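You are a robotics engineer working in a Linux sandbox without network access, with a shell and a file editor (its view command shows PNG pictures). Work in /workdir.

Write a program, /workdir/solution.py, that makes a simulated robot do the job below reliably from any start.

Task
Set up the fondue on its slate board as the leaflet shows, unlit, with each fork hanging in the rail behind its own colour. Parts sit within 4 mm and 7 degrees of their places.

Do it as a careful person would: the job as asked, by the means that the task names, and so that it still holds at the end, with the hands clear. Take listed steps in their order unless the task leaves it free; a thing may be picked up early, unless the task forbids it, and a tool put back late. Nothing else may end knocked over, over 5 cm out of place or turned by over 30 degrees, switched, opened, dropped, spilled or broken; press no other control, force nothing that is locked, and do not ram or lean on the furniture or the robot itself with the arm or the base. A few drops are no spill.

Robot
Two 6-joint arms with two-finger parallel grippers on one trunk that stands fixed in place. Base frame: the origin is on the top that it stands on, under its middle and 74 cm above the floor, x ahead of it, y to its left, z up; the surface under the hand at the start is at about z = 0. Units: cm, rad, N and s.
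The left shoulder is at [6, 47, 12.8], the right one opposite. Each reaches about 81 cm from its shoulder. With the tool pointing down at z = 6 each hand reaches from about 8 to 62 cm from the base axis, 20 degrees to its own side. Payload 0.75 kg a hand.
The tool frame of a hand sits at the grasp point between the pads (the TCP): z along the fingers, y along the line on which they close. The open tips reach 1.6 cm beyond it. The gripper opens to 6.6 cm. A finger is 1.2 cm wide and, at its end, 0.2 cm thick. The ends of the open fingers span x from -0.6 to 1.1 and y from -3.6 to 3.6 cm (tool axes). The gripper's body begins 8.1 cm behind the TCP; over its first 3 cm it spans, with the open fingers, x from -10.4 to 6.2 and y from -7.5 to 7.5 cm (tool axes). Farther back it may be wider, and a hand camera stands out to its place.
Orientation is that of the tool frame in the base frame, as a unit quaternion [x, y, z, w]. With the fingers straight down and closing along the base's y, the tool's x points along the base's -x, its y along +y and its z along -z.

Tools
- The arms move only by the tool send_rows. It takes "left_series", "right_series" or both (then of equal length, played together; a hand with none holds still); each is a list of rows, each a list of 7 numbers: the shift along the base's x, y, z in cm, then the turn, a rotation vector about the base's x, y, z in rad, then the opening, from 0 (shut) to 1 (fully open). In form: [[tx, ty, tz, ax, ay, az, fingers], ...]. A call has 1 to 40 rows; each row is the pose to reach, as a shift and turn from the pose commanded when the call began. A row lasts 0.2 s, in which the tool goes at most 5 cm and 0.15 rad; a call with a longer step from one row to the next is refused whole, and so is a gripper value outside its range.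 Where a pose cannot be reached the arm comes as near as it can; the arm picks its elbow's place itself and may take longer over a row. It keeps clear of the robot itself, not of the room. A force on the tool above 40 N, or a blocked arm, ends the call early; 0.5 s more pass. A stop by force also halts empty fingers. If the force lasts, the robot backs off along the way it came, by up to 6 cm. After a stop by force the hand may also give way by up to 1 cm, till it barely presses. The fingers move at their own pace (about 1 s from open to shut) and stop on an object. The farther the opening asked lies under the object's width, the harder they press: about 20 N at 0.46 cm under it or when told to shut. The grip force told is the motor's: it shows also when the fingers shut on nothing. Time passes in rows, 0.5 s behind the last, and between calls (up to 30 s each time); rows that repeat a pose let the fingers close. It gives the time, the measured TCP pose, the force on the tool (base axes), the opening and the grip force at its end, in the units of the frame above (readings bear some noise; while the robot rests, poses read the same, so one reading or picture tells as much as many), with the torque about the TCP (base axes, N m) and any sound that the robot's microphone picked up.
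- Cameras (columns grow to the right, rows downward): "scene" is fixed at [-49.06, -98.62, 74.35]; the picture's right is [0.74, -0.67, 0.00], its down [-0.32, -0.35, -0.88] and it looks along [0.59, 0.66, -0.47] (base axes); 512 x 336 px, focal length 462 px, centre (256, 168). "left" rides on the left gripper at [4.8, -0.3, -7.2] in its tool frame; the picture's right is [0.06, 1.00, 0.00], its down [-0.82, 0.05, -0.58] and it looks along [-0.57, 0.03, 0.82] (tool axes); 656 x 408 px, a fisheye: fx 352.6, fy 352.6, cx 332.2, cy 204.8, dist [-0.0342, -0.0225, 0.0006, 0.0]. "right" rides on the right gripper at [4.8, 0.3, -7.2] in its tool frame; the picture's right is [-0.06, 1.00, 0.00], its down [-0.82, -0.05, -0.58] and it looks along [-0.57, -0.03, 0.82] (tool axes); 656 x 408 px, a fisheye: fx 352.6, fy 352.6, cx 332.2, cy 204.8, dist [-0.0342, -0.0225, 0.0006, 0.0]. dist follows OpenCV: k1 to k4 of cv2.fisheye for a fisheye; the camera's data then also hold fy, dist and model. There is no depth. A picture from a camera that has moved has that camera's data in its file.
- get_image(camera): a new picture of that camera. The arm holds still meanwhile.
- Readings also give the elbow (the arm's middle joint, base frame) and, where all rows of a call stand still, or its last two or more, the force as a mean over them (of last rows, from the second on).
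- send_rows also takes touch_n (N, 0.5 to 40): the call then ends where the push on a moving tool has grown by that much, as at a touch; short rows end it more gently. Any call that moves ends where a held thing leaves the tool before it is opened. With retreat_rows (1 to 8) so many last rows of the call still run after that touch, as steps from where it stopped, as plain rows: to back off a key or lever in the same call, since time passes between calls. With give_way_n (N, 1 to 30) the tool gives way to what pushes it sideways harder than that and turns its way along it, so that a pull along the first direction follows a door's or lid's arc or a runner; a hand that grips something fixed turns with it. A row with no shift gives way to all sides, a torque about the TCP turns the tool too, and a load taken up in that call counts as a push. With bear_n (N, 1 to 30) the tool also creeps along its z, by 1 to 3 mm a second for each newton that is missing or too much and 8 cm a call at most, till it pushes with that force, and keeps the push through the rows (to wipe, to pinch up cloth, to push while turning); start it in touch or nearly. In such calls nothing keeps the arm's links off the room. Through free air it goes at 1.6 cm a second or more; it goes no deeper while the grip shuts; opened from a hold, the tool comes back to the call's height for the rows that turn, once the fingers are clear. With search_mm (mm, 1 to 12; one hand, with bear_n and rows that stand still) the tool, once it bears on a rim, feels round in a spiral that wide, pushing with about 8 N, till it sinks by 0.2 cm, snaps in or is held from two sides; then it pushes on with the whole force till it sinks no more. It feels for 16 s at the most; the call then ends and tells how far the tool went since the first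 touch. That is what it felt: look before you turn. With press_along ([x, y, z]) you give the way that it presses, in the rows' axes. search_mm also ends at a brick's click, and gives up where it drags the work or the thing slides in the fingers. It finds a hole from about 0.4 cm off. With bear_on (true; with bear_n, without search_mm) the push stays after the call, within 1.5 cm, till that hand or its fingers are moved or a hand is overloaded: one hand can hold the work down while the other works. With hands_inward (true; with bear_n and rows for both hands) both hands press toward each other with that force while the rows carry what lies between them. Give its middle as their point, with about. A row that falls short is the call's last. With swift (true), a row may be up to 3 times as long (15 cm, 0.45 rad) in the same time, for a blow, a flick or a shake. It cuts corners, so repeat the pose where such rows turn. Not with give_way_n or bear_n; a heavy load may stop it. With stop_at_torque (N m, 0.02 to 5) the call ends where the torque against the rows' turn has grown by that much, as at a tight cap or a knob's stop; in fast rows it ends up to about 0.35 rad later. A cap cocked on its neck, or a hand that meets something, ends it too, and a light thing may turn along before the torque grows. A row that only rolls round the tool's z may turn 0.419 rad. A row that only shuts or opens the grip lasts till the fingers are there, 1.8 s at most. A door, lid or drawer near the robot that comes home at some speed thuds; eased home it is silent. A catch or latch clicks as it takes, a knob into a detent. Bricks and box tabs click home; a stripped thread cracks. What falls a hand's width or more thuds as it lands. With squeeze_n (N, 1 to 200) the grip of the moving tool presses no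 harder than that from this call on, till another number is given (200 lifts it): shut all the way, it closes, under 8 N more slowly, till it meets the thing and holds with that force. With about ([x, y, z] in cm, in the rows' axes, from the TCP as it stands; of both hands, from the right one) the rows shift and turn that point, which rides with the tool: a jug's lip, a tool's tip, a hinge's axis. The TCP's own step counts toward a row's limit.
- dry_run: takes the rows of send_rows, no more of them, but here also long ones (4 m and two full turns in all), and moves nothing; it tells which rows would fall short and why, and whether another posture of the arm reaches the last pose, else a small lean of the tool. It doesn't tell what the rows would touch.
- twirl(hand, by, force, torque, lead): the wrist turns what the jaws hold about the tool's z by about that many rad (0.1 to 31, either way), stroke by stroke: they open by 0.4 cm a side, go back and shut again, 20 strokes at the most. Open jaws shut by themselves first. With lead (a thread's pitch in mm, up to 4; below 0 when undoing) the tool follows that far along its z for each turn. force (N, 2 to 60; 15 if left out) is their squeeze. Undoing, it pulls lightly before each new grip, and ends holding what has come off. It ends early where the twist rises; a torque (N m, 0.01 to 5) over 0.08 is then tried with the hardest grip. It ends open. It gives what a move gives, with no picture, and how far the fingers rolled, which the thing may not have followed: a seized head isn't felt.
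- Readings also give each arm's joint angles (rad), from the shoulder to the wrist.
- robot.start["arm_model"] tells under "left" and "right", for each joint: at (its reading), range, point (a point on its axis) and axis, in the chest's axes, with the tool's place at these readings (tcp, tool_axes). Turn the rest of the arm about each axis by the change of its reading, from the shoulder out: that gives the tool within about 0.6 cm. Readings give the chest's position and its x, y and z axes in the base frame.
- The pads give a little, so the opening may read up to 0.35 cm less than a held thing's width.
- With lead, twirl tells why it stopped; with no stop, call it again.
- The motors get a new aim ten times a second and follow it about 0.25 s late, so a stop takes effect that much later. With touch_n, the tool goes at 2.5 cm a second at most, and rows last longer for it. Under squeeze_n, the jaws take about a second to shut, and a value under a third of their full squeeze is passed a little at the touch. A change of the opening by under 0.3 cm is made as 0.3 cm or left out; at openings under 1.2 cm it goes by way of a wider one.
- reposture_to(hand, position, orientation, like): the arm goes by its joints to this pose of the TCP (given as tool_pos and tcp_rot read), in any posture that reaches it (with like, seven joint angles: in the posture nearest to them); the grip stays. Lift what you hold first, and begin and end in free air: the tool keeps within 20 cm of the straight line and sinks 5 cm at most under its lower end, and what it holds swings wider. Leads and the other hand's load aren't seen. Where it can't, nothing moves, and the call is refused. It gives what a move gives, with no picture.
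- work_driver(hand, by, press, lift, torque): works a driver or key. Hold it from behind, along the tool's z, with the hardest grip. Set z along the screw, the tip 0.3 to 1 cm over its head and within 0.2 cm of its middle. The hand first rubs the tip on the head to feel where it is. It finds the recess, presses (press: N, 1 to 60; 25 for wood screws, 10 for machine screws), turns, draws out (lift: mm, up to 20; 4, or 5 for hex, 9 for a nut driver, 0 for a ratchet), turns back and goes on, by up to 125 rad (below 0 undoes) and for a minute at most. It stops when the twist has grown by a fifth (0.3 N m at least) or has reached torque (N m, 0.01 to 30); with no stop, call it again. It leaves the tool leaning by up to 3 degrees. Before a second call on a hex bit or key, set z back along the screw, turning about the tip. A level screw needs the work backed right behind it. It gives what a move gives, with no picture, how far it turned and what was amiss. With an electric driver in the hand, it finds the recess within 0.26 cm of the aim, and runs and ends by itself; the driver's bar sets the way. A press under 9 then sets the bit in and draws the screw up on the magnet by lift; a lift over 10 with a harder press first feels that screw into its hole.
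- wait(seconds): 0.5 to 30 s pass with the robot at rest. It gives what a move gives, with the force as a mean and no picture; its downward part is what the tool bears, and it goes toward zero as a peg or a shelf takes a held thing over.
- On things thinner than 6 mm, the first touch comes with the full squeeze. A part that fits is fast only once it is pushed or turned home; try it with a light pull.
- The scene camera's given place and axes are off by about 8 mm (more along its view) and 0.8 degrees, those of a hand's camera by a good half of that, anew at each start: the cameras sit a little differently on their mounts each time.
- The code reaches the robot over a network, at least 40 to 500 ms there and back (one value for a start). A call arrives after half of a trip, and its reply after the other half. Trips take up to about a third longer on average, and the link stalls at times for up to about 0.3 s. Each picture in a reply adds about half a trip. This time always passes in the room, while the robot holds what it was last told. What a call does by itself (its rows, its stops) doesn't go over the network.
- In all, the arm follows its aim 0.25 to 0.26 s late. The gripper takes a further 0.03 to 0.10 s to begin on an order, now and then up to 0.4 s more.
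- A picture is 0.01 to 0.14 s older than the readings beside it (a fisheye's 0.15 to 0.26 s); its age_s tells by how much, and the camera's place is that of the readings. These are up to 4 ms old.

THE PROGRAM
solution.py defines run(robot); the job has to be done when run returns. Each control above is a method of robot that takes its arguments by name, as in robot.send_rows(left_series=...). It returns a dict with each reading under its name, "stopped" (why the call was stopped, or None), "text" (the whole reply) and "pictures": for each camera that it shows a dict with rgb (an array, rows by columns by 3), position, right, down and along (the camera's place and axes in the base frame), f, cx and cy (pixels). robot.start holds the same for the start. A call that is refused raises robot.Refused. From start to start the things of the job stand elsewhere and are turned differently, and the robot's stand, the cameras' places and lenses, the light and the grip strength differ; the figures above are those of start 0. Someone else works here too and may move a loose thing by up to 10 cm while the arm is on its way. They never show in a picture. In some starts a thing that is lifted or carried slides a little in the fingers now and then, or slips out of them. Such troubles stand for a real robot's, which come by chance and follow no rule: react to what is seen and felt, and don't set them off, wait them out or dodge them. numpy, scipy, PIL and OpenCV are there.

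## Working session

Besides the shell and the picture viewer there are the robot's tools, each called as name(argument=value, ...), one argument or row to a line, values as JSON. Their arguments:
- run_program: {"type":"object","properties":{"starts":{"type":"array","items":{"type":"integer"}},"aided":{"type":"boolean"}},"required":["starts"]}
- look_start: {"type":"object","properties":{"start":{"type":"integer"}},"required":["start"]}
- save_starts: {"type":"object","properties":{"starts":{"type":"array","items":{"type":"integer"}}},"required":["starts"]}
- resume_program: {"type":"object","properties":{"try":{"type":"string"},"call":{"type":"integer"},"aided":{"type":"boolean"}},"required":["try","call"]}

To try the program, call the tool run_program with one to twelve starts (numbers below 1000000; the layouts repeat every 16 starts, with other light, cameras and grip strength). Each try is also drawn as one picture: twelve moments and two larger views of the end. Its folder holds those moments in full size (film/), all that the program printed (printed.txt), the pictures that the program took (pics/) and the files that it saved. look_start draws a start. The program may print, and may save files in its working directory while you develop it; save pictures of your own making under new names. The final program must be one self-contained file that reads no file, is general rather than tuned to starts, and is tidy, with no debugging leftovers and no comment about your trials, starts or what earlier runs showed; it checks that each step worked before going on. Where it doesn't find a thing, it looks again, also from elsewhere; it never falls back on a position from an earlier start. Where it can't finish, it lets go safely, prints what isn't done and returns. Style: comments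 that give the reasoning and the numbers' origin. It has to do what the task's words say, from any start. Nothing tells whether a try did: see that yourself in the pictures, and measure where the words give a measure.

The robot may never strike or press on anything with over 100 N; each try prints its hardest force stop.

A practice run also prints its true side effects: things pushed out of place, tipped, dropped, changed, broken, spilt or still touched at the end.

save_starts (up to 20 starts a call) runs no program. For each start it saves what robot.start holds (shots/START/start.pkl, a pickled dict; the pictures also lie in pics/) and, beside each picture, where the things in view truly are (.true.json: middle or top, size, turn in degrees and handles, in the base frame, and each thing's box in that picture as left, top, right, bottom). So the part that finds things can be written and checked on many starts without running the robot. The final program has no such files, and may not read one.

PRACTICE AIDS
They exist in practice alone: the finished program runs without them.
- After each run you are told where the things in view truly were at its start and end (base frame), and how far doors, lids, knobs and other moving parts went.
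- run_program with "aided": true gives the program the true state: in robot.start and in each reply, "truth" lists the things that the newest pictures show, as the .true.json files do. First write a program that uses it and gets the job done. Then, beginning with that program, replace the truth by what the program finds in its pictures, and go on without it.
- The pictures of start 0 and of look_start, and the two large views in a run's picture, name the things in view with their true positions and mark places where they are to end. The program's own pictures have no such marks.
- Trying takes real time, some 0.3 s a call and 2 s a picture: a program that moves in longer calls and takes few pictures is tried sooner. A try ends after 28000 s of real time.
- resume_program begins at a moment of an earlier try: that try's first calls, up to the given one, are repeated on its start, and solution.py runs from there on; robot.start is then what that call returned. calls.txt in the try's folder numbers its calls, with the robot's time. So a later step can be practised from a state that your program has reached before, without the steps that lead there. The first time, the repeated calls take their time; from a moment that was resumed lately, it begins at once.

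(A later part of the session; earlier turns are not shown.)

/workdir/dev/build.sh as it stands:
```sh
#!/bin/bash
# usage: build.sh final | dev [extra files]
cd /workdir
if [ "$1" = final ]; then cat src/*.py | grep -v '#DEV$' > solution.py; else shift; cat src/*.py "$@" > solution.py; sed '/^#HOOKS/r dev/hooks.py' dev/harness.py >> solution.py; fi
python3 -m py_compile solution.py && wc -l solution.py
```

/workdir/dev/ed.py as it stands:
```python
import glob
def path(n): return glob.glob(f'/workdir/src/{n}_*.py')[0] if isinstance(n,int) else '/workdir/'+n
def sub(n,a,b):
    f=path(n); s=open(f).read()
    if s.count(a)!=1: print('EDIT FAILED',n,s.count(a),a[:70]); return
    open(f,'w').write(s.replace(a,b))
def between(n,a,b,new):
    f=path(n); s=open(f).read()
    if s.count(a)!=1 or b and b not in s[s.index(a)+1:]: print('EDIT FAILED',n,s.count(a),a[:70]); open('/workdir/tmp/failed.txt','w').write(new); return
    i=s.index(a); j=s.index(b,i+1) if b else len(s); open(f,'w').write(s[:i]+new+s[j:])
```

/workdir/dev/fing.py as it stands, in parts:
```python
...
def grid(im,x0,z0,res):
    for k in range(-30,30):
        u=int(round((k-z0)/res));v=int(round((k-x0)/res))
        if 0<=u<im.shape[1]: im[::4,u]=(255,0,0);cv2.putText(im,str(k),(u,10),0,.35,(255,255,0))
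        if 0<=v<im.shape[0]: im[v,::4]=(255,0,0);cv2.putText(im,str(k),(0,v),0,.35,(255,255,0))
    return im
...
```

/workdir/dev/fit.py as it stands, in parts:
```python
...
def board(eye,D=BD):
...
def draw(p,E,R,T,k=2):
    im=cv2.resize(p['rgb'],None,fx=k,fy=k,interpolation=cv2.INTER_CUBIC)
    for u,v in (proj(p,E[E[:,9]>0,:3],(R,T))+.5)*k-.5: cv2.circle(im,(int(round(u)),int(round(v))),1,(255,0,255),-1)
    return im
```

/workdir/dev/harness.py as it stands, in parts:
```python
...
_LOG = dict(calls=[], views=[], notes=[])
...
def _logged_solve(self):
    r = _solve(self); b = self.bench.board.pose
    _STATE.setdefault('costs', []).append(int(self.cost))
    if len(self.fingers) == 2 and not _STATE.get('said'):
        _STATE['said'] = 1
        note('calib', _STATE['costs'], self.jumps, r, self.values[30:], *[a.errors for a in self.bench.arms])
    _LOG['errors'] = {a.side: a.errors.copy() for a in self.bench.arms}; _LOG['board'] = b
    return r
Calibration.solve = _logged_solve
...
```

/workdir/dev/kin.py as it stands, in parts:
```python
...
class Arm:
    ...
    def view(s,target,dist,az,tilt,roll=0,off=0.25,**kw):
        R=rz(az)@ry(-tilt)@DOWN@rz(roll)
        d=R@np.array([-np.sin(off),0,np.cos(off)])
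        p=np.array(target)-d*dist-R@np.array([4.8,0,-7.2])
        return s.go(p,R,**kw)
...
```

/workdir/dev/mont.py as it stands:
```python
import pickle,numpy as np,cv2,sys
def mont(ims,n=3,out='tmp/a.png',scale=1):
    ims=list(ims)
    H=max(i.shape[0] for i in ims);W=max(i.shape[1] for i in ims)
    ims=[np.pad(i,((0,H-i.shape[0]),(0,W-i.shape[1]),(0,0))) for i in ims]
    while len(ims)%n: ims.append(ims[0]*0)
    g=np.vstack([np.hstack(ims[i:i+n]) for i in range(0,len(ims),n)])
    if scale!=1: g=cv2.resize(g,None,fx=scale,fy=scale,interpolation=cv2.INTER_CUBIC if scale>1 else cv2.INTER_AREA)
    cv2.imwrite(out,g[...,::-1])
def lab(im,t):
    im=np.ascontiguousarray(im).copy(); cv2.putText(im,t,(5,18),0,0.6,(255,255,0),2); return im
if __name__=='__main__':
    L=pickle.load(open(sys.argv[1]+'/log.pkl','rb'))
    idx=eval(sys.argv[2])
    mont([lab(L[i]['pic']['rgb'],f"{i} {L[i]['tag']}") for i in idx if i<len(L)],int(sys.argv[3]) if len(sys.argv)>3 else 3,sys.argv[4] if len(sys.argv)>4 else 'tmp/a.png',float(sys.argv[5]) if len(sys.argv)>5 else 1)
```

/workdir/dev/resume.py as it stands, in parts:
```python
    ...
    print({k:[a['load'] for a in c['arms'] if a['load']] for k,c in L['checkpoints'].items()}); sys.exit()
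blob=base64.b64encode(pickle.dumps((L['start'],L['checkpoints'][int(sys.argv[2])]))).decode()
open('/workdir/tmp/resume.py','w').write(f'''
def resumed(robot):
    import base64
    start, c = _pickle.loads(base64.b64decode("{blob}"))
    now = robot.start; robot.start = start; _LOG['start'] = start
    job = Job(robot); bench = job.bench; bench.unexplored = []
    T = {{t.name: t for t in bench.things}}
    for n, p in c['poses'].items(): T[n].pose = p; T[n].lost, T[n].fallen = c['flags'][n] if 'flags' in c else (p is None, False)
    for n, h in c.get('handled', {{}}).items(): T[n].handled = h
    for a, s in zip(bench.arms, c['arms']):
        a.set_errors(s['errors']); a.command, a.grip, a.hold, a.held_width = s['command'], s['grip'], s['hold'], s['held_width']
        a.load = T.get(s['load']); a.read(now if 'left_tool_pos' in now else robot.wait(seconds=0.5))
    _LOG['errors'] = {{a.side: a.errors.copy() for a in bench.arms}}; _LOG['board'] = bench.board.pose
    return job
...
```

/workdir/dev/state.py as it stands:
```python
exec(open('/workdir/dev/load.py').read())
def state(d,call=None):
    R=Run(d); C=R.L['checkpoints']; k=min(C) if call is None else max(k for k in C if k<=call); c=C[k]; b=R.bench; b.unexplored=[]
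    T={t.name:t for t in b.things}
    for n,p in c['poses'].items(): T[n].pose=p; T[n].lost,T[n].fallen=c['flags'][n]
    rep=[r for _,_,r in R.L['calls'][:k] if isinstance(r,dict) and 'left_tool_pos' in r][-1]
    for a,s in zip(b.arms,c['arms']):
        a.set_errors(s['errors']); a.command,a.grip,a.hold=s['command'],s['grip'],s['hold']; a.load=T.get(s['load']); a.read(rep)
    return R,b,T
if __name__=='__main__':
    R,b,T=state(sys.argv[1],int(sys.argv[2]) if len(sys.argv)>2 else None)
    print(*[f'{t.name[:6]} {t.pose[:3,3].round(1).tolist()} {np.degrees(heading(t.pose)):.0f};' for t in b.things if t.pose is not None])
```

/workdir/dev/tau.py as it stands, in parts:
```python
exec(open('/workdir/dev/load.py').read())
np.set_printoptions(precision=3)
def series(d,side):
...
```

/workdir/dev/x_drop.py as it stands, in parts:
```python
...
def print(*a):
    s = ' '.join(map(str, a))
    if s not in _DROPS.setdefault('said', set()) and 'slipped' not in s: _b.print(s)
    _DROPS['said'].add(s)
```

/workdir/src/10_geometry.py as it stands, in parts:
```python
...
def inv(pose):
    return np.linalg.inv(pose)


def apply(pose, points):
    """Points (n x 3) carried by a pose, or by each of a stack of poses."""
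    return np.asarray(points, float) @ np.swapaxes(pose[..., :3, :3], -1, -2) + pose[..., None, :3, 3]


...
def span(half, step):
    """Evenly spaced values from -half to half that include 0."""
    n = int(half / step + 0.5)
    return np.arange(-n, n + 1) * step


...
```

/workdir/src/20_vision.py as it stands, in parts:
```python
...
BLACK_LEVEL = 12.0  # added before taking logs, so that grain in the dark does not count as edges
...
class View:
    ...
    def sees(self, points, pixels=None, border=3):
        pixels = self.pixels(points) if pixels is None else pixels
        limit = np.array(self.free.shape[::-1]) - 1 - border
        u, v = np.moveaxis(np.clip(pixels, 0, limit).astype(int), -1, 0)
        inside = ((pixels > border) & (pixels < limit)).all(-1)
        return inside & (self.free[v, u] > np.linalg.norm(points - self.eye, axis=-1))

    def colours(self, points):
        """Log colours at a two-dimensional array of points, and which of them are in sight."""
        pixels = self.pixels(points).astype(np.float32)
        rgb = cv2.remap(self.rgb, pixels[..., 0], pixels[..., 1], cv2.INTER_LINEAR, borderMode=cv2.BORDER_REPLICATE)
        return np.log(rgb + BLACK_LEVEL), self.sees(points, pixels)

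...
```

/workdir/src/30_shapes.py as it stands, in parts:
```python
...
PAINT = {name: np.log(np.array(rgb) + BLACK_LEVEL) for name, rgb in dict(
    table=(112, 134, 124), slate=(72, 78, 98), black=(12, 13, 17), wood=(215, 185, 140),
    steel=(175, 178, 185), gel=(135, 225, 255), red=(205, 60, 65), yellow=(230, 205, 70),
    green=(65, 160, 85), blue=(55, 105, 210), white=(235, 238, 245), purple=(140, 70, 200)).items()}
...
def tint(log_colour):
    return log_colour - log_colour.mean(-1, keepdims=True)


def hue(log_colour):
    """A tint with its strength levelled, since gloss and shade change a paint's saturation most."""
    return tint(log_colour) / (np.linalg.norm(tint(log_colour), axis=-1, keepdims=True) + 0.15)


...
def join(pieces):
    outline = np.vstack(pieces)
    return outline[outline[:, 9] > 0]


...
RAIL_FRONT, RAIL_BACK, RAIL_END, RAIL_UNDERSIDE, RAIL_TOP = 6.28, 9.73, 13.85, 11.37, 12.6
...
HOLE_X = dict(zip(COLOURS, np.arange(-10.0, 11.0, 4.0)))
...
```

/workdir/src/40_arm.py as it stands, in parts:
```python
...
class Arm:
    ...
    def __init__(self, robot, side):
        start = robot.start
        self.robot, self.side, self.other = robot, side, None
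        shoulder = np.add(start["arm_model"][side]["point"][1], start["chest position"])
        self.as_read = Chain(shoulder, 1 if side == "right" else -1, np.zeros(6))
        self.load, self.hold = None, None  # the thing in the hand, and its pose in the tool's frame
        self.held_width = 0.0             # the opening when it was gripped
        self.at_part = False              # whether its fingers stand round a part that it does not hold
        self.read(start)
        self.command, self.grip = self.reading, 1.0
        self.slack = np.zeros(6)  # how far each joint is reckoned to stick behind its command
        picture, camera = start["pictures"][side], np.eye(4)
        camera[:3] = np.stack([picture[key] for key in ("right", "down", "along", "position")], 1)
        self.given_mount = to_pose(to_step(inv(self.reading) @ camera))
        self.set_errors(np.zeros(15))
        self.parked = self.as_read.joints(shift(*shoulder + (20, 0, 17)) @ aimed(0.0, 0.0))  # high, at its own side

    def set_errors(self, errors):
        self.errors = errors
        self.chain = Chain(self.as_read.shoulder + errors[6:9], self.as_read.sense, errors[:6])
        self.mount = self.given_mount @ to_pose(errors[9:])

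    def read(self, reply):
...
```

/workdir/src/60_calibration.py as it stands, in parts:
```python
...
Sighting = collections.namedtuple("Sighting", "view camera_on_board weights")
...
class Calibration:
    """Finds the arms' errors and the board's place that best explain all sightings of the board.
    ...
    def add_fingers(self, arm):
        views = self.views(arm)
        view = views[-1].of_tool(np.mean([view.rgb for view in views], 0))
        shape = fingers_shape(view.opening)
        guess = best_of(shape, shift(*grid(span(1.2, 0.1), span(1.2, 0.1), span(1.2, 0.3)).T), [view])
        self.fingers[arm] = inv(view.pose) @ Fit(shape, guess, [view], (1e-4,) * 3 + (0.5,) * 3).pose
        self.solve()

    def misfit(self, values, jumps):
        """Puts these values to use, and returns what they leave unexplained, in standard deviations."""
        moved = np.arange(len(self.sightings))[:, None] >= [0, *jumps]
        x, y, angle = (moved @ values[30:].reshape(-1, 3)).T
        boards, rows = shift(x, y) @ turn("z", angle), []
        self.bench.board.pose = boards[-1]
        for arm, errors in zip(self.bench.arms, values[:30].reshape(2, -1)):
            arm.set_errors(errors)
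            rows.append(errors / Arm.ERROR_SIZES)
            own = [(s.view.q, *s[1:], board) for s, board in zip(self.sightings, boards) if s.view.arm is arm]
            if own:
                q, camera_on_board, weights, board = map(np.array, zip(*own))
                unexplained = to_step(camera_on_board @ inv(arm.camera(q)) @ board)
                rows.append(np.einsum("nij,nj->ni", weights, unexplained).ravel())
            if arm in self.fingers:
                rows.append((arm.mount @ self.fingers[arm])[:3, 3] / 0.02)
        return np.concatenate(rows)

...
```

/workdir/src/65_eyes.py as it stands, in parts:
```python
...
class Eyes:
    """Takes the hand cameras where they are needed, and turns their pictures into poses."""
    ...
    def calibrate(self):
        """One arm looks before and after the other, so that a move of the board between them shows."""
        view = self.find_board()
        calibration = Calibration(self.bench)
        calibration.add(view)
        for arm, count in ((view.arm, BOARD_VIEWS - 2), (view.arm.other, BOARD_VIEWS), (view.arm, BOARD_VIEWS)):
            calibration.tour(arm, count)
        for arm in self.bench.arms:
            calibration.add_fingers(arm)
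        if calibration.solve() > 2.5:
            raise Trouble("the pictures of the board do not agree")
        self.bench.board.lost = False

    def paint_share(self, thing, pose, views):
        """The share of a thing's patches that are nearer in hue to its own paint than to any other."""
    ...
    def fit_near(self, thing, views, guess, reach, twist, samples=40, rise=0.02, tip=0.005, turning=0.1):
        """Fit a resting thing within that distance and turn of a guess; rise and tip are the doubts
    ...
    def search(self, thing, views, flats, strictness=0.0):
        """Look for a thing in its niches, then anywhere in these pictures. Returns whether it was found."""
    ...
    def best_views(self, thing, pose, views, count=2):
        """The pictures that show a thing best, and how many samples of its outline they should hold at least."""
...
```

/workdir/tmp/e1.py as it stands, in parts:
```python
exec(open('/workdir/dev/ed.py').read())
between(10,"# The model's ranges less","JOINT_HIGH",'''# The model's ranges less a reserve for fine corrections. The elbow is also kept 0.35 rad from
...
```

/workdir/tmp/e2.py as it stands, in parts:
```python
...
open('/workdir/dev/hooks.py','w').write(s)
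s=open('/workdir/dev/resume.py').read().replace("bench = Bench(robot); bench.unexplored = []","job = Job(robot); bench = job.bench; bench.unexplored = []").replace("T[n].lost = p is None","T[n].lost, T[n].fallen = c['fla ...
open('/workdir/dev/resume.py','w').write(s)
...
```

```bash
cd /workdir && cat dev/load.py; cat runs/034_start107/notes.txt | cut -c1-200; cat runs/034_start208/notes.txt | cut -c1-200; export OMP_NUM_THREADS=1; python3 - <<'EOF'
import pickle,glob,numpy as np
for d in sorted(glob.glob('runs/034_*')):
    L=pickle.load(open(d+'/log.pkl','rb'))
    print(d[-3:], ' '.join(f"{f['name'][:3]}{f['credit']:.2f}/{f['match']:.2f}" for f in L['fits'] if f['what'].startswith('search')))
EOF
```

```text
import sys,glob,pickle,time,json,os
exec(''.join(open(f).read() for f in sorted(glob.glob('/workdir/src/*.py'))))
note=shown=checkpoint=truly=lambda *a,**k:None; _LOG=dict(views=[])
sys.path.insert(0,'/workdir/dev')
from mont import mont,lab
np.set_printoptions(precision=2,suppress=True,linewidth=170)
class _R: pass
def rd(d,i):
    fs=sorted([f for f in glob.glob(d+'/pics/*.png') if not os.path.basename(f).startswith('000_') and 'scene' not in f],key=lambda f:int(os.path.basename(f).split('_')[0]))
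    return cv2.imread(fs[i])[...,::-1].copy()
class Run:
    def __init__(s,d):
        s.d=d; s.L=pickle.load(open(d+'/log.pkl','rb')); r=_R(); r.start=s.L['start']; s.bench=Bench(r); s.V=s.L['views']
        for a in s.bench.arms: a.set_errors(s.L['errors'][a.side])
    def view(s,i):
        m=s.V[i]
        for a in s.bench.arms: a.q=m['q'][a.side]; a.opening=m['opening'][a.side]
        rep=s.L['calls'][m['call']-1][2]; p=dict(rep['pictures'][m['side']]); p['rgb']=rd(s.d,i-len(s.V))
        v=View(p,s.bench.arms[m['side']=='right']); v.truth=rep.get('truth') or []; v.tag=m['tag']; v.index=i
        return v
    def tagged(s,tag): return [s.view(i) for i,m in enumerate(s.V) if m['tag']==tag]
def tr(v,name):
    T=[t for t in v.truth if t['name']==name]
    return shift(*T[0]['centre'][:2])@turn('z',np.radians(T[0]['yaw'])) if T else None
def draw(v,items,k=2,crop=None):
    im=cv2.resize(v.rgb.clip(0,255).astype('u1'),None,fx=k,fy=k,interpolation=cv2.INTER_CUBIC); P=[]
    for shape,pose in items:
        o=shape(point(inv(pose),v.eye)); px,n,seen=v.trace(o,pose); P.append(px[seen])
        for p,m,sn in zip(px,n,seen):
            a=(p+.5)*k-.5
            if np.abs(a).max()<5000:
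                cv2.line(im,tuple(np.rint(a*16).astype(int)),tuple(np.rint((a+m*3)*16).astype(int)),(255,0,255) if sn else (255,160,0),1,cv2.LINE_AA,4)
    if crop:
        P=np.vstack(P[:1]); c=(P.max(0)+P.min(0))/2*k if len(P) else np.array([328,204])*k
        x=int(np.clip(c[0]-crop[0]/2,0,max(0,im.shape[1]-crop[0]))); y=int(np.clip(c[1]-crop[1]/2,0,max(0,im.shape[0]-crop[1]))); im=im[y:y+crop[1],x:x+crop[0]]
    return im
def plane(v,pose,xr,yr,res,g=1.0):
    xs=np.arange(*xr,res); ys=np.arange(*yr,res)[::-1]
    W=apply(pose,np.stack(np.broadcast_arrays(xs[None],ys[:,None],0.),-1)); px=v.pixels(W).astype('f4')
    im=cv2.remap(v.rgb,px[...,0],px[...,1],cv2.INTER_CUBIC).clip(0,255).astype('u1')
    for x in np.arange(np.ceil(xr[0]/g)*g,xr[1],g):
        for y in np.arange(np.ceil(yr[0]/g)*g,yr[1],g):
            cv2.circle(im,(int(round((x-xs[0])/res)),int(round((ys[0]-y)/res))),1,(255,0,255),-1)
        cv2.putText(im,f'{x:g}',(int((x-xs[0])/res)-4,im.shape[0]-3),0,.35,(255,255,0))
    for y in np.arange(np.ceil(yr[0]/g)*g,yr[1],g): cv2.putText(im,f'{y:g}',(0,int((ys[0]-y)/res)+4),0,.35,(255,255,0))
    return im
def first_truth(R):
    T={}
    for c in R.L['calls']:
        if isinstance(c[2],dict):
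            for t in c[2].get('truth') or []: T.setdefault(t['name'],shift(*t['centre'][:2])@turn('z',np.radians(t['yaw'])))
    off=R.L['board']@inv(T['fondue board'])
    return {k:off@p for k,p in T.items()}
[59 v15 110s] calib [0, 1, 2, 3, 4, 4, 6, 7, 9, 10, 11, 12, 13, 14, 15, 17, 17, 17] [] 0.534 [37.397, 1.916, -1.602] [0.006, 0.001, -0.002, -0.023, 0.004, -0.044, 0.128, -0.175, -0.021, -0.009, 0.001,
[97 v27 152s]   search white fork#9 228 0.64 0.44 turn [-0.0, 0.0, 0.0] nose [0.0, 0.0, 0.0]
[97 v27 152s]   search burner holder#13 244 0.77 0.77 turn [-0.0, -0.0, 0.0] nose [0.0, 0.0, 0.0]
[123 v35 199s]   search white fork#14 228 0.64 0.44 turn [-0.0, 0.0, 0.0] nose [0.0, 0.0, 0.0]
[123 v35 199s]   search burner holder#15 244 0.77 0.77 turn [-0.0, -0.0, 0.0] nose [0.0, 0.0, 0.0]
[123 v35 199s] cpu 26.796
[60 v15 110s] calib [0, 0, 1, 3, 5, 5, 9, 11, 12, 14, 15, 18, 23, 25, 27, 31, 34, 37] [] 0.792 [41.118, 3.339, -1.543] [-0.016, 0.001, 0.003, 0.028, 0.041, -0.025, 0.401, -0.38, 0.013, 0.003, 0.0, 0.0
[123 v35 195s] cpu 25.542
107 for0.71/0.71 lea0.87/0.87 fue0.98/0.98 pot0.98/0.98 fon0.85/0.85 red0.89/0.89 yel0.90/0.90 gre0.92/0.92 blu0.96/0.96 whi0.44/0.64 pur0.89/0.89 fla0.93/0.93 spl0.95/0.95 bur0.77/0.77 whi0.44/0.64 bur0.77/0.77
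200 for0.74/0.74 lea0.97/0.97 fue0.98/0.98 pot0.98/0.98 fon0.74/0.74 red0.77/0.77 yel0.85/0.85 gre0.76/0.76 blu0.83/0.83 whi0.94/0.94 pur0.75/0.75 fla0.90/0.90 spl0.96/0.96 bur0.92/0.92
201 for0.62/0.62 lea0.90/0.90 fue0.95/0.95 pot0.95/0.95 fon0.80/0.80 red0.95/0.95 yel0.81/0.81 gre0.93/0.93 blu0.95/0.95 whi0.89/0.89 pur0.96/0.96 fla0.92/0.92 spl0.98/0.98 bur0.95/0.95
202 for0.69/0.69 lea0.91/0.91 fue0.97/0.97 pot0.96/0.96 fon0.86/0.86 red0.91/0.91 yel0.80/0.80 gre0.88/0.88 blu0.99/0.99 whi0.86/0.86 pur0.95/0.95 fla0.88/0.88 spl0.87/0.87 bur0.89/0.89
203 for0.69/0.69 lea0.87/0.87 fue0.97/0.97 pot0.96/0.96 fon0.82/0.82 red0.93/0.93 yel0.87/0.87 gre0.90/0.90 blu0.97/0.97 whi0.86/0.86 pur0.89/0.89 fla0.96/0.96 spl0.97/0.97 bur0.87/0.87
204 for0.64/0.64 lea0.93/0.93 fue0.98/0.98 pot0.98/0.98 fon0.86/0.86 red0.74/0.74 yel0.68/0.68 gre0.82/0.82 blu0.86/0.86 whi0.92/0.92 pur0.86/0.86 fla0.94/0.94 spl0.97/0.97 bur0.93/0.93
205 for0.71/0.71 lea0.99/0.99 fue0.96/0.96 pot0.95/0.95 fon0.82/0.82 red0.78/0.78 yel0.93/0.93 gre0.92/0.92 blu0.98/0.98 whi0.92/0.92 pur0.93/0.93 fla0.94/0.94 spl0.96/0.96 bur0.89/0.89
206 for0.74/0.74 lea0.89/0.89 fue0.98/0.98 pot0.96/0.96 fon0.84/0.84 red0.90/0.90 yel0.93/0.93 gre0.91/0.91 blu0.96/0.96 whi0.93/0.93 pur0.93/0.93 fla0.89/0.89 spl0.94/0.94 bur0.97/0.97
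207 for0.69/0.69 lea0.97/0.97 fue0.99/0.99 pot0.95/0.95 fon0.91/0.91 red0.78/0.78 yel0.84/0.84 gre0.85/0.85 blu0.93/0.93 whi0.96/0.96 pur0.86/0.86 fla0.95/0.95 spl0.97/0.97 bur0.93/0.93
208 for0.66/0.66 lea0.89/0.89 fue0.99/0.99 pot0.97/0.97 fon0.93/0.93 red0.70/0.70 yel0.75/0.75 gre0.82/0.82 blu0.91/0.91 pur0.85/0.85 fla0.91/0.91 spl0.97/0.97 bur0.95/0.95
209 for0.73/0.73 lea0.95/0.95 fue0.95/0.95 pot0.97/0.97 fon0.89/0.89 red0.78/0.78 yel0.80/0.80 gre0.79/0.79 blu0.95/0.95 whi0.95/0.95 pur0.87/0.87 fla0.85/0.85 spl0.99/0.99 bur0.91/0.91
210 for0.75/0.75 lea0.97/0.97 fue0.98/0.98 pot0.97/0.97 fon0.92/0.92 red0.85/0.85 yel0.92/0.92 gre0.94/0.94 blu0.96/0.96 whi0.98/0.98 pur0.93/0.93 fla0.99/0.99 spl0.96/0.96 bur0.95/0.95
```

```bash
cd /workdir && export OMP_NUM_THREADS=1 && cat > dev/t_white.py <<'EOF'
__name__='x'
exec(open('/workdir/dev/state.py').read())
ims=[]
for d in sorted(glob.glob('runs/'+sys.argv[1])):
    R,b,T=state(d); e=Eyes(b)
    views=[R.view(i) for i in range(len(R.V)) if R.V[i]['call']>55][:14]
    w=T['white fork']
    true=T['green fork'].pose.copy(); true[:3,3]=(T['green fork'].pose[:3,3]+T['red fork'].pose[:3,3])/2
    # by the order on the rest
    near,samples=e.best_views(w,true,views,3)
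    print(d[-3:], 'pose', None if w.pose is None else (w.pose[:3,3]-true[:3,3]).round(2))
    for v in near[:3]:
        c,seen=v.colours(apply(true,w.patches[1])[None])
        rgb=(np.exp(c[0])-12)
        h=hue(c[0])
        names=list(PAINT)
        dist=np.linalg.norm(h[:,None]-np.array([hue(PAINT[n]) for n in names]),axis=-1)
        print('  v',v.index,rgb.mean(0).round(),h.mean(0),[names[i] for i in dist.argmin(1)],e.paint_share(w,true,[v]), 'match',round(e.fit_near(w,[v],true,.4,.05).match,2))
        if d[-3:] in ('107','208'): ims.append(lab(draw(v,[(w.shape,true)],2,(420,420)),d[-3:]))
print({n:hue(PAINT[n]).round(2).tolist() for n in PAINT})
cv2.imwrite('tmp/a.png',np.vstack([np.hstack(ims[:3]),np.hstack(ims[3:6])])[...,::-1])
EOF
python3 dev/t_white.py '034_*'
```

```text
107 pose None
  v 26 [244. 230. 219.] [ 0.24 -0.02 -0.22] ['wood', 'wood', 'wood', 'wood', 'wood', 'wood'] 0.0 match 0.93
  v 23 [248. 235. 224.] [ 0.22 -0.01 -0.22] ['wood', 'wood', 'wood', 'wood', 'wood', 'wood'] 0.0 match 0.94
  v 27 [255. 248. 237.] [ 0.16  0.03 -0.18] ['white', 'white', 'wood', 'wood', 'wood', 'wood'] 0.4 match 0.92
200 pose [-0.11  0.02 -0.  ]
  v 27 [246. 248. 252.] [-0.06 -0.01  0.07] ['steel', 'white', 'white', 'white', 'white', 'steel'] 1.0 match 0.93
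  v 23 [252. 252. 254.] [-0.01 -0.01  0.02] ['white', 'white', 'white', 'white', 'white', 'white'] 1.0 match 0.93
  v 25 [233. 235. 245.] [-0.1  -0.06  0.16] ['steel', 'steel', 'steel', 'steel', 'steel', 'steel'] 1.0 match 1.0
201 pose [ 0.06 -0.02 -0.  ]
  v 26 [217. 222. 227.] [-0.12 -0.    0.12] ['white', 'white', 'white', 'white', 'steel', 'steel'] 1.0 match 0.9
  v 23 [203. 207. 212.] [-0.1  -0.01  0.11] ['white', 'white', 'white', 'steel', 'white', 'steel'] 1.0 match 0.9
  v 27 [208. 213. 218.] [-0.12 -0.    0.12] ['steel', 'white', 'white', 'steel', 'white', 'white'] 1.0 match 0.76
202 pose [ 0.11 -0.   -0.  ]
  v 27 [251. 251. 248.] [ 0.03  0.02 -0.05] ['white', 'white', 'white', 'white', 'white', 'white'] 1.0 match 0.8
  v 26 [235. 234. 230.] [ 0.05  0.02 -0.07] ['white', 'white', 'white', 'white', 'white', 'white'] 1.0 match 0.96
  v 23 [248. 247. 243.] [ 0.04  0.03 -0.08] ['white', 'white', 'white', 'white', 'white', 'white'] 1.0 match 0.98
203 pose [-0.14  0.02  0.  ]
  v 26 [233. 233. 233.] [-0.01 -0.01  0.01] ['white', 'white', 'white', 'white', 'white', 'white'] 1.0 match 0.88
  v 27 [213. 213. 214.] [-0.01  0.    0.01] ['white', 'white', 'white', 'white', 'white', 'white'] 1.0 match 0.82
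  v 23 [224. 225. 225.] [-0.01 -0.    0.01] ['white', 'white', 'white', 'white', 'white', 'white'] 1.0 match 0.96
204 pose [ 0.18  0.02 -0.  ]
  v 27 [196. 205. 206.] [-0.15  0.06  0.09] ['white', 'white', 'white', 'white', 'white', 'white'] 1.0 match 0.83
  v 26 [219. 228. 230.] [-0.16  0.06  0.1 ] ['white', 'white', 'white', 'white', 'white', 'white'] 1.0 match 1.0
  v 17 [79. 79. 76.] [ 0.07  0.06 -0.14] ['wood', 'white', 'white', 'white', 'white', 'white'] 0.8333333333333334 match 0.83
205 pose [-0.05 -0.01 -0.  ]
  v 27 [240. 227. 222.] [ 0.2  -0.05 -0.16] ['white', 'white', 'white', 'wood', 'white', 'white'] 0.8333333333333334 match 1.0
  v 28 [241. 228. 222.] [ 0.21 -0.05 -0.16] ['white', 'wood', 'white', 'white', 'wood', 'white'] 0.6666666666666666 match 0.85
  v 24 [217. 205. 201.] [ 0.2  -0.05 -0.16] ['white', 'white', 'white', 'wood', 'white', 'white'] 0.8333333333333334 match 1.0
206 pose [ 0.02 -0.04  0.  ]
  v 27 [230. 229. 226.] [ 0.05  0.01 -0.06] ['white', 'white', 'white', 'white', 'white', 'white'] 1.0 match 0.95
  v 26 [236. 233. 229.] [ 0.07  0.01 -0.08] ['white', 'white', 'white', 'white', 'white', 'white'] 1.0 match 0.99
  v 23 [241. 238. 234.] [ 0.08  0.01 -0.09] ['white', 'white', 'white', 'white', 'white', 'white'] 1.0 match 0.98
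207 pose [-0.05  0.04  0.  ]
  v 26 [219. 227. 230.] [-0.14  0.03  0.11] ['white', 'white', 'white', 'white', 'white', 'white'] 1.0 match 0.95
  v 23 [205. 212. 215.] [-0.14  0.03  0.11] ['white', 'white', 'white', 'white', 'white', 'white'] 1.0 match 0.98
  v 24 [237. 245. 248.] [-0.13  0.04  0.1 ] ['white', 'white', 'white', 'white', 'white', 'white'] 1.0 match 0.99
208 pose None
  v 27 [241. 232. 221.] [ 0.19  0.02 -0.21] ['wood', 'wood', 'wood', 'wood', 'wood', 'wood'] 0.0 match 0.96
  v 26 [218. 211. 201.] [ 0.18  0.02 -0.2 ] ['wood', 'wood', 'wood', 'wood', 'wood', 'wood'] 0.0 match 0.99
  v 23 [214. 207. 197.] [ 0.18  0.02 -0.2 ] ['wood', 'wood', 'wood', 'wood', 'wood', 'wood'] 0.0 match 0.96
209 pose [-0.12  0.03 -0.  ]
  v 28 [250. 255. 255.] [-0.06  0.03  0.03] ['white', 'white', 'white', 'white', 'white', 'white'] 1.0 match 0.95
  v 24 [252. 254. 254.] [-0.04  0.02  0.02] ['white', 'white', 'white', 'white', 'white', 'white'] 1.0 match 0.95
  v 26 [251. 254. 254.] [-0.04  0.02  0.02] ['white', 'white', 'white', 'white', 'white', 'steel'] 1.0 match 1.0
210 pose [-0.02 -0.03 -0.  ]
  v 27 [222. 228. 234.] [-0.13 -0.    0.13] ['white', 'white', 'steel', 'white', 'white', 'steel'] 1.0 match 0.98
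  v 26 [249. 254. 254.] [-0.08  0.04  0.05] ['white', 'white', 'white', 'white', 'white', 'white'] 1.0 match 0.98
  v 23 [225. 230. 236.] [-0.12 -0.    0.12] ['white', 'white', 'white', 'white', 'white', 'white'] 1.0 match 0.96
{'table': [-0.32, 0.29, 0.03], 'slate': [-0.32, -0.13, 0.45], 'black': [-0.26, -0.12, 0.39], 'wood': [0.41, 0.09, -0.5], 'steel': [-0.12, -0.04, 0.16], 'gel': [-0.6, 0.2, 0.4], 'red': [0.7, -0.38, -0.32], 'yellow': [0.4, 0.29, -0.69], 'green': [-0.47, 0.62, -0.16], 'blue': [-0.59, -0.03, 0.61], 'white': [-0.1, -0.03, 0.13], 'purple': [0.11, -0.63, 0.51]}
```

View /workdir/tmp/a.png

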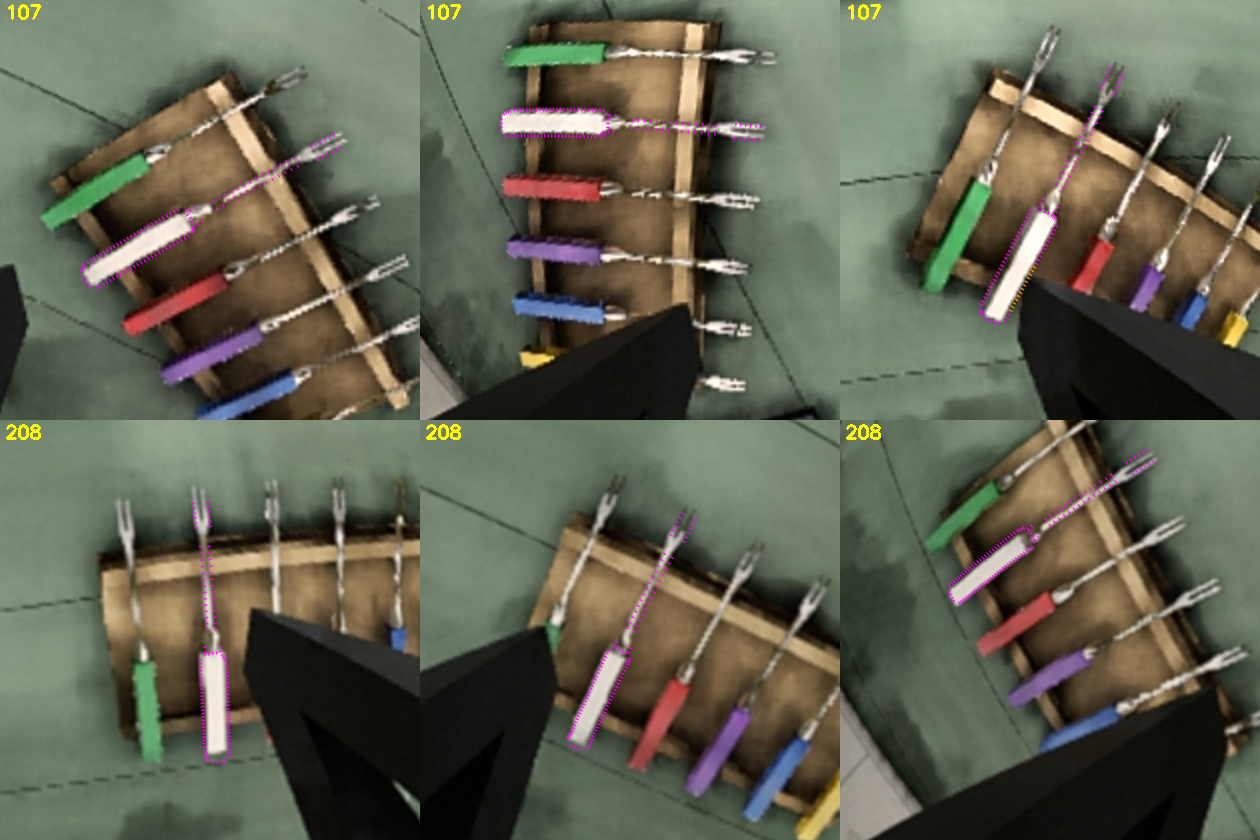

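```bash
cd /workdir && export OMP_NUM_THREADS=1 && cat > dev/t_wb.py <<'EOF'
__name__='x'
exec(open('/workdir/dev/state.py').read())
for d in sorted(glob.glob('runs/'+sys.argv[1])):
    R,b,T=state(d); e=Eyes(b)
    views=[R.view(i) for i in range(len(R.V))]
    P=apply(b.board.pose,grid(HOLE_X['white']+span(.5,.5),[RAIL_FRONT+.6],[RAIL_TOP]))
    out=d[-3:]
    for a in b.arms:
        C=np.vstack([c[s] for c,s in (v.colours(P[None]) for v in views[:16] if v.arm is a)])
        ok=C.max(1)<np.log(250+12)
        out+=f' | {a.side[0]} n{len(C)} ok{ok.sum()} med {np.median(tint(C),0).round(3)} unclipped {np.median(tint(C[ok]),0).round(3) if ok.any() else None} lvl {np.median(np.exp(C)-12):.0f}'
    w=T['white fork']; true=T['green fork'].pose.copy(); true[:3,3]=(T['green fork'].pose[:3,3]+T['red fork'].pose[:3,3])/2
    near,_=e.best_views(w,true,views[16:],3)
    C=np.vstack([c[s] for c,s in (v.colours(apply(true,w.patches[1])[None]) for v in near)])
    print(out,'| fork',np.median(tint(C),0).round(3))
np.set_printoptions(precision=3)
print({n:tint(PAINT[n]).round(3).tolist() for n in PAINT})
EOF
sed -i 's/precision=2/precision=3/' dev/load.py; python3 dev/t_wb.py '034_*'; sed -i 's/precision=3/precision=2/' dev/load.py
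```

```text
107 | l n21 ok21 med [-0.007  0.001  0.006] unclipped [-0.007  0.001  0.006] lvl 225 | r n24 ok20 med [ 0.046 -0.003 -0.043] unclipped [ 0.047 -0.003 -0.044] lvl 223 | fork [ 0.05  -0.003 -0.047]
200 | l n22 ok22 med [-0.023 -0.004  0.027] unclipped [-0.023 -0.004  0.027] lvl 212 | r n21 ok3 med [-0.011 -0.003  0.013] unclipped [-0.018 -0.012  0.03 ] lvl 252 | fork [-0.008 -0.005  0.01 ]
201 | l n24 ok24 med [ 0.005 -0.003 -0.002] unclipped [ 0.005 -0.003 -0.002] lvl 209 | r n24 ok24 med [-0.025 -0.002  0.028] unclipped [-0.025 -0.002  0.028] lvl 201 | fork [-0.02  -0.002  0.021]
202 | l n15 ok15 med [-0.02   0.004  0.017] unclipped [-0.02   0.004  0.017] lvl 215 | r n24 ok24 med [ 0.002  0.005 -0.007] unclipped [ 0.002  0.005 -0.007] lvl 222 | fork [ 0.007  0.004 -0.012]
203 | l n18 ok17 med [-0.003 -0.004  0.007] unclipped [-0.003 -0.004  0.007] lvl 233 | r n23 ok23 med [-0.004 -0.002  0.006] unclipped [-0.004 -0.002  0.006] lvl 220 | fork [-0.001 -0.001  0.002]
204 | l n18 ok18 med [-0.025  0.002  0.021] unclipped [-0.025  0.002  0.021] lvl 217 | r n15 ok15 med [-0.032  0.01   0.023] unclipped [-0.032  0.01   0.023] lvl 209 | fork [-0.028  0.01   0.017]
205 | l n24 ok20 med [ 0.014 -0.006 -0.008] unclipped [ 0.014 -0.006 -0.008] lvl 233 | r n21 ok11 med [ 0.038 -0.009 -0.029] unclipped [ 0.038 -0.01  -0.03 ] lvl 235 | fork [ 0.042 -0.01  -0.032]
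206 | l n17 ok14 med [-0.009  0.002  0.007] unclipped [-0.009  0.001  0.007] lvl 228 | r n24 ok24 med [ 0.007  0.001 -0.007] unclipped [ 0.007  0.001 -0.007] lvl 217 | fork [ 0.011  0.002 -0.013]
207 | l n16 ok16 med [-0.031  0.004  0.028] unclipped [-0.031  0.004  0.028] lvl 231 | r n24 ok15 med [-0.025  0.006  0.019] unclipped [-0.025  0.006  0.019] lvl 239 | fork [-0.025  0.006  0.02 ]
208 | l n23 ok15 med [-0.029  0.007  0.022] unclipped [-0.029  0.007  0.022] lvl 228 | r n23 ok23 med [ 0.034  0.005 -0.039] unclipped [ 0.034  0.005 -0.039] lvl 208 | fork [ 0.038  0.004 -0.043]
209 | l n15 ok15 med [ 0.019 -0.012 -0.006] unclipped [ 0.019 -0.012 -0.006] lvl 202 | r n16 ok0 med [-0.033  0.012  0.017] unclipped None lvl 254 | fork [-0.005  0.002  0.002]
210 | l n24 ok24 med [-0.021  0.006  0.015] unclipped [-0.021  0.006  0.015] lvl 223 | r n18 ok13 med [-0.025  0.004  0.022] unclipped [-0.028  0.002  0.023] lvl 233 | fork [-0.021  0.001  0.022]
{'table': [-0.085, 0.078, 0.007], 'slate': [-0.113, -0.044, 0.157], 'black': [-0.077, -0.036, 0.113], 'wood': [0.181, 0.039, -0.22], 'steel': [-0.023, -0.007, 0.029], 'gel': [-0.358, 0.119, 0.239], 'red': [0.713, -0.39, -0.323], 'yellow': [0.397, 0.288, -0.685], 'green': [-0.345, 0.459, -0.114], 'blue': [-0.585, -0.028, 0.613], 'white': [-0.017, -0.005, 0.022], 'purple': [0.095, -0.522, 0.428]}
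```

```bash
cd /workdir && export OMP_NUM_THREADS=1 && python3 - <<'EOF'
exec(open('/workdir/dev/ed.py').read())
sub(20,'''        """Log colours at a two-dimensional array of points, and which of them are in sight."""''',
'''        """White-balanced log colours at a two-dimensional array of points, and which of them are in sight."""''')
sub(20,'''        return np.log(rgb + BLACK_LEVEL), self.sees(points, pixels)''',
'''        return np.log(np.minimum(rgb * self.arm.gains, 255) + BLACK_LEVEL), self.sees(points, pixels)''')
sub(40,'''        self.set_errors(np.zeros(15))
''','''        self.set_errors(np.zeros(15))
        self.gains = np.ones(3, np.float32)  # for red, green and blue, against its camera's colour cast
''')
sub(60,'''    def misfit(self, values, jumps):''','''    def balance_white(self, arm):
        """Under a warm colour cast white passes for wood. The rail's white mark tells the cast. No gain
        is below 1, so that what is overexposed stays white."""
        mark, samples = grid(HOLE_X["white"] + span(0.5, 0.5), [RAIL_FRONT + 0.6], [RAIL_TOP]), []
        for view, camera_on_board, _ in self.sightings:
            colours, seen = view.colours(apply(view.pose @ inv(camera_on_board), mark)[None])
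            samples += list(colours[seen & (view.arm is arm)])
        if samples:
            cast = np.median(tint(samples - PAINT["white"]), 0)
            arm.gains *= np.exp(cast.max() - cast)

    def misfit(self, values, jumps):''')
sub(65,'''        for arm in self.bench.arms:
            calibration.add_fingers(arm)
''','''        for arm in self.bench.arms:
            calibration.add_fingers(arm)
            calibration.balance_white(arm)
''')
EOF
python3 - <<'EOF'
import re
p='/workdir/dev/harness.py'; s=open(p).read()
s=s.replace("    _LOG['errors'] = {a.side: a.errors.copy() for a in self.bench.arms}; _LOG['board'] = b\n","    _LOG['errors'] = {a.side: a.errors.copy() for a in self.bench.arms}; _LOG['board'] = b; _LOG['gains'] = {a.side: a.gains for a in self.bench.arms}\n")
open(p,'w').write(s)
p='/workdir/dev/load.py'; s=open(p).read()
s=s.replace("        for a in s.bench.arms: a.set_errors(s.L['errors'][a.side])\n","        for a in s.bench.arms: a.set_errors(s.L['errors'][a.side]); a.gains=s.L.get('gains',{}).get(a.side,a.gains)\n")
open(p,'w').write(s)
p='/workdir/dev/resume.py'; s=open(p).read()
s=s.replace("pickle.dumps((L['start'],L['checkpoints'][int(sys.argv[2])]))","pickle.dumps((L['start'],dict(L['checkpoints'][int(sys.argv[2])],gains=L.get('gains',{}))))")
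s=s.replace("        a.load = T.get(s['load']);","        a.gains = c['gains'].get(a.side, a.gains); _LOG['gains'] = c['gains']\n        a.load = T.get(s['load']);")
open(p,'w').write(s)
EOF
cat > dev/t_wb2.py <<'EOF'
__name__='x'
exec(open('/workdir/dev/state.py').read())
for d in sorted(glob.glob('runs/'+sys.argv[1])):
    R,b,T=state(d); e=Eyes(b); old={n:t.pose for n,t in T.items()}
    views=[R.view(i) for i in range(len(R.V))]
    first=16+sum('rejected' in n for n in R.L['notes'])
    c=Calibration(b); c.sightings=[Sighting(v,inv(b.board.pose)@v.pose,None) for v in views[:16]]
    for a in b.arms: c.balance_white(a)
    res={}; shown=lambda w,t,f,v,quiet=0: res.__setitem__(t.name,(f.credit,e.paint_share(t,f.pose,f.views)))
    for t in b.things[1:]: t.pose,t.lost=None,True
    flats={}; vs=views[first:first+12] if len(views)>first+12 else views[-12:]
    for t in sorted(b.things[1:],key=lambda t:t.least_credit): e.search(t,vs,flats)
    print(d[-3:],b.arms[1].gains,*[f"{t.name[:2]}{100*res.get(t.name,(0,0))[0]:.0f}"+('' if res.get(t.name,(0,0))[1]==1 else f"p{res.get(t.name,(0,0))[1]:.2f}")+('LOST' if t.lost else 'NEW' if old[t.name] is None else '' if np.linalg.norm((t.pose-old[t.name])[:3,3])<.4 else f'({np.linalg.norm((t.pose-old[t.name])[:3,3]):.1f})') for t in b.things[1:]])
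EOF
python3 dev/t_wb2.py '034_*'
```

```text
107 [1.   1.06 1.14] fo71 le87 re89 ye90 gr92 bl96 wh90NEW pu89 bu77 fu98 fl92 po98 fo85 sp95
200 [1.   1.   1.02] fo74 le97 re77 ye85 gr76 bl83 wh94 pu75 bu92 fu98 fl90 po98 fo74 sp96
201 [1.01 1.   1.  ] fo62p0.85 le90 re95 ye81 gr93 bl95 wh89 pu96 bu95 fu95 fl92 po95 fo80 sp98
202 [1.   1.01 1.05] fo69 le91 re91 ye80 gr88 bl99 wh86 pu95 bu89 fu97 fl88 po96 fo86 sp87
203 [1.   1.01 1.03] fo69 le87 re93 ye87 gr90 bl97 wh86 pu89 bu87 fu97 fl96 po96 fo82 sp97
204 [1.03 1.   1.01] fo65p0.85 le93 re85 ye68 gr81 bl86 wh89 pu88 bu93 fu96 fl94 po98 fo86 sp97
205 [1.   1.06 1.11] fo72 le99 re78 ye92 gr88 bl98 wh99 pu93 bu94 fu96 fl94 po95 fo79 sp96
206 [1.   1.02 1.06] fo74p0.95 le89 re90 ye93 gr91 bl96 wh93 pu93 bu97 fu98 fl89 po96 fo84 sp94
207 [1.02 1.   1.01] fo69 le97 re78 ye84 gr85 bl93 wh96 pu86 bu93 fu99 fl95 po95 fo91 sp97
208 [1.   1.04 1.12] fo66 le89 re70 ye76 gr82 bl91 wh97NEW pu85 bu95 fu99 fl91 po97 fo93 sp97
209 [1.03 1.   1.02] fo67 le95 re71 ye80 gr95 bl95 wh98 pu87 bu91 fu95 fl85 po97 fo89 sp99
210 [1.02 1.   1.01] fo75 le97 re85 ye92 gr94 bl96 wh98 pu93 bu95 fu98 fl99 po98 fo92 sp96
```

```bash
cd /workdir && dev/build.sh dev
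```

```text
2275 solution.py
```

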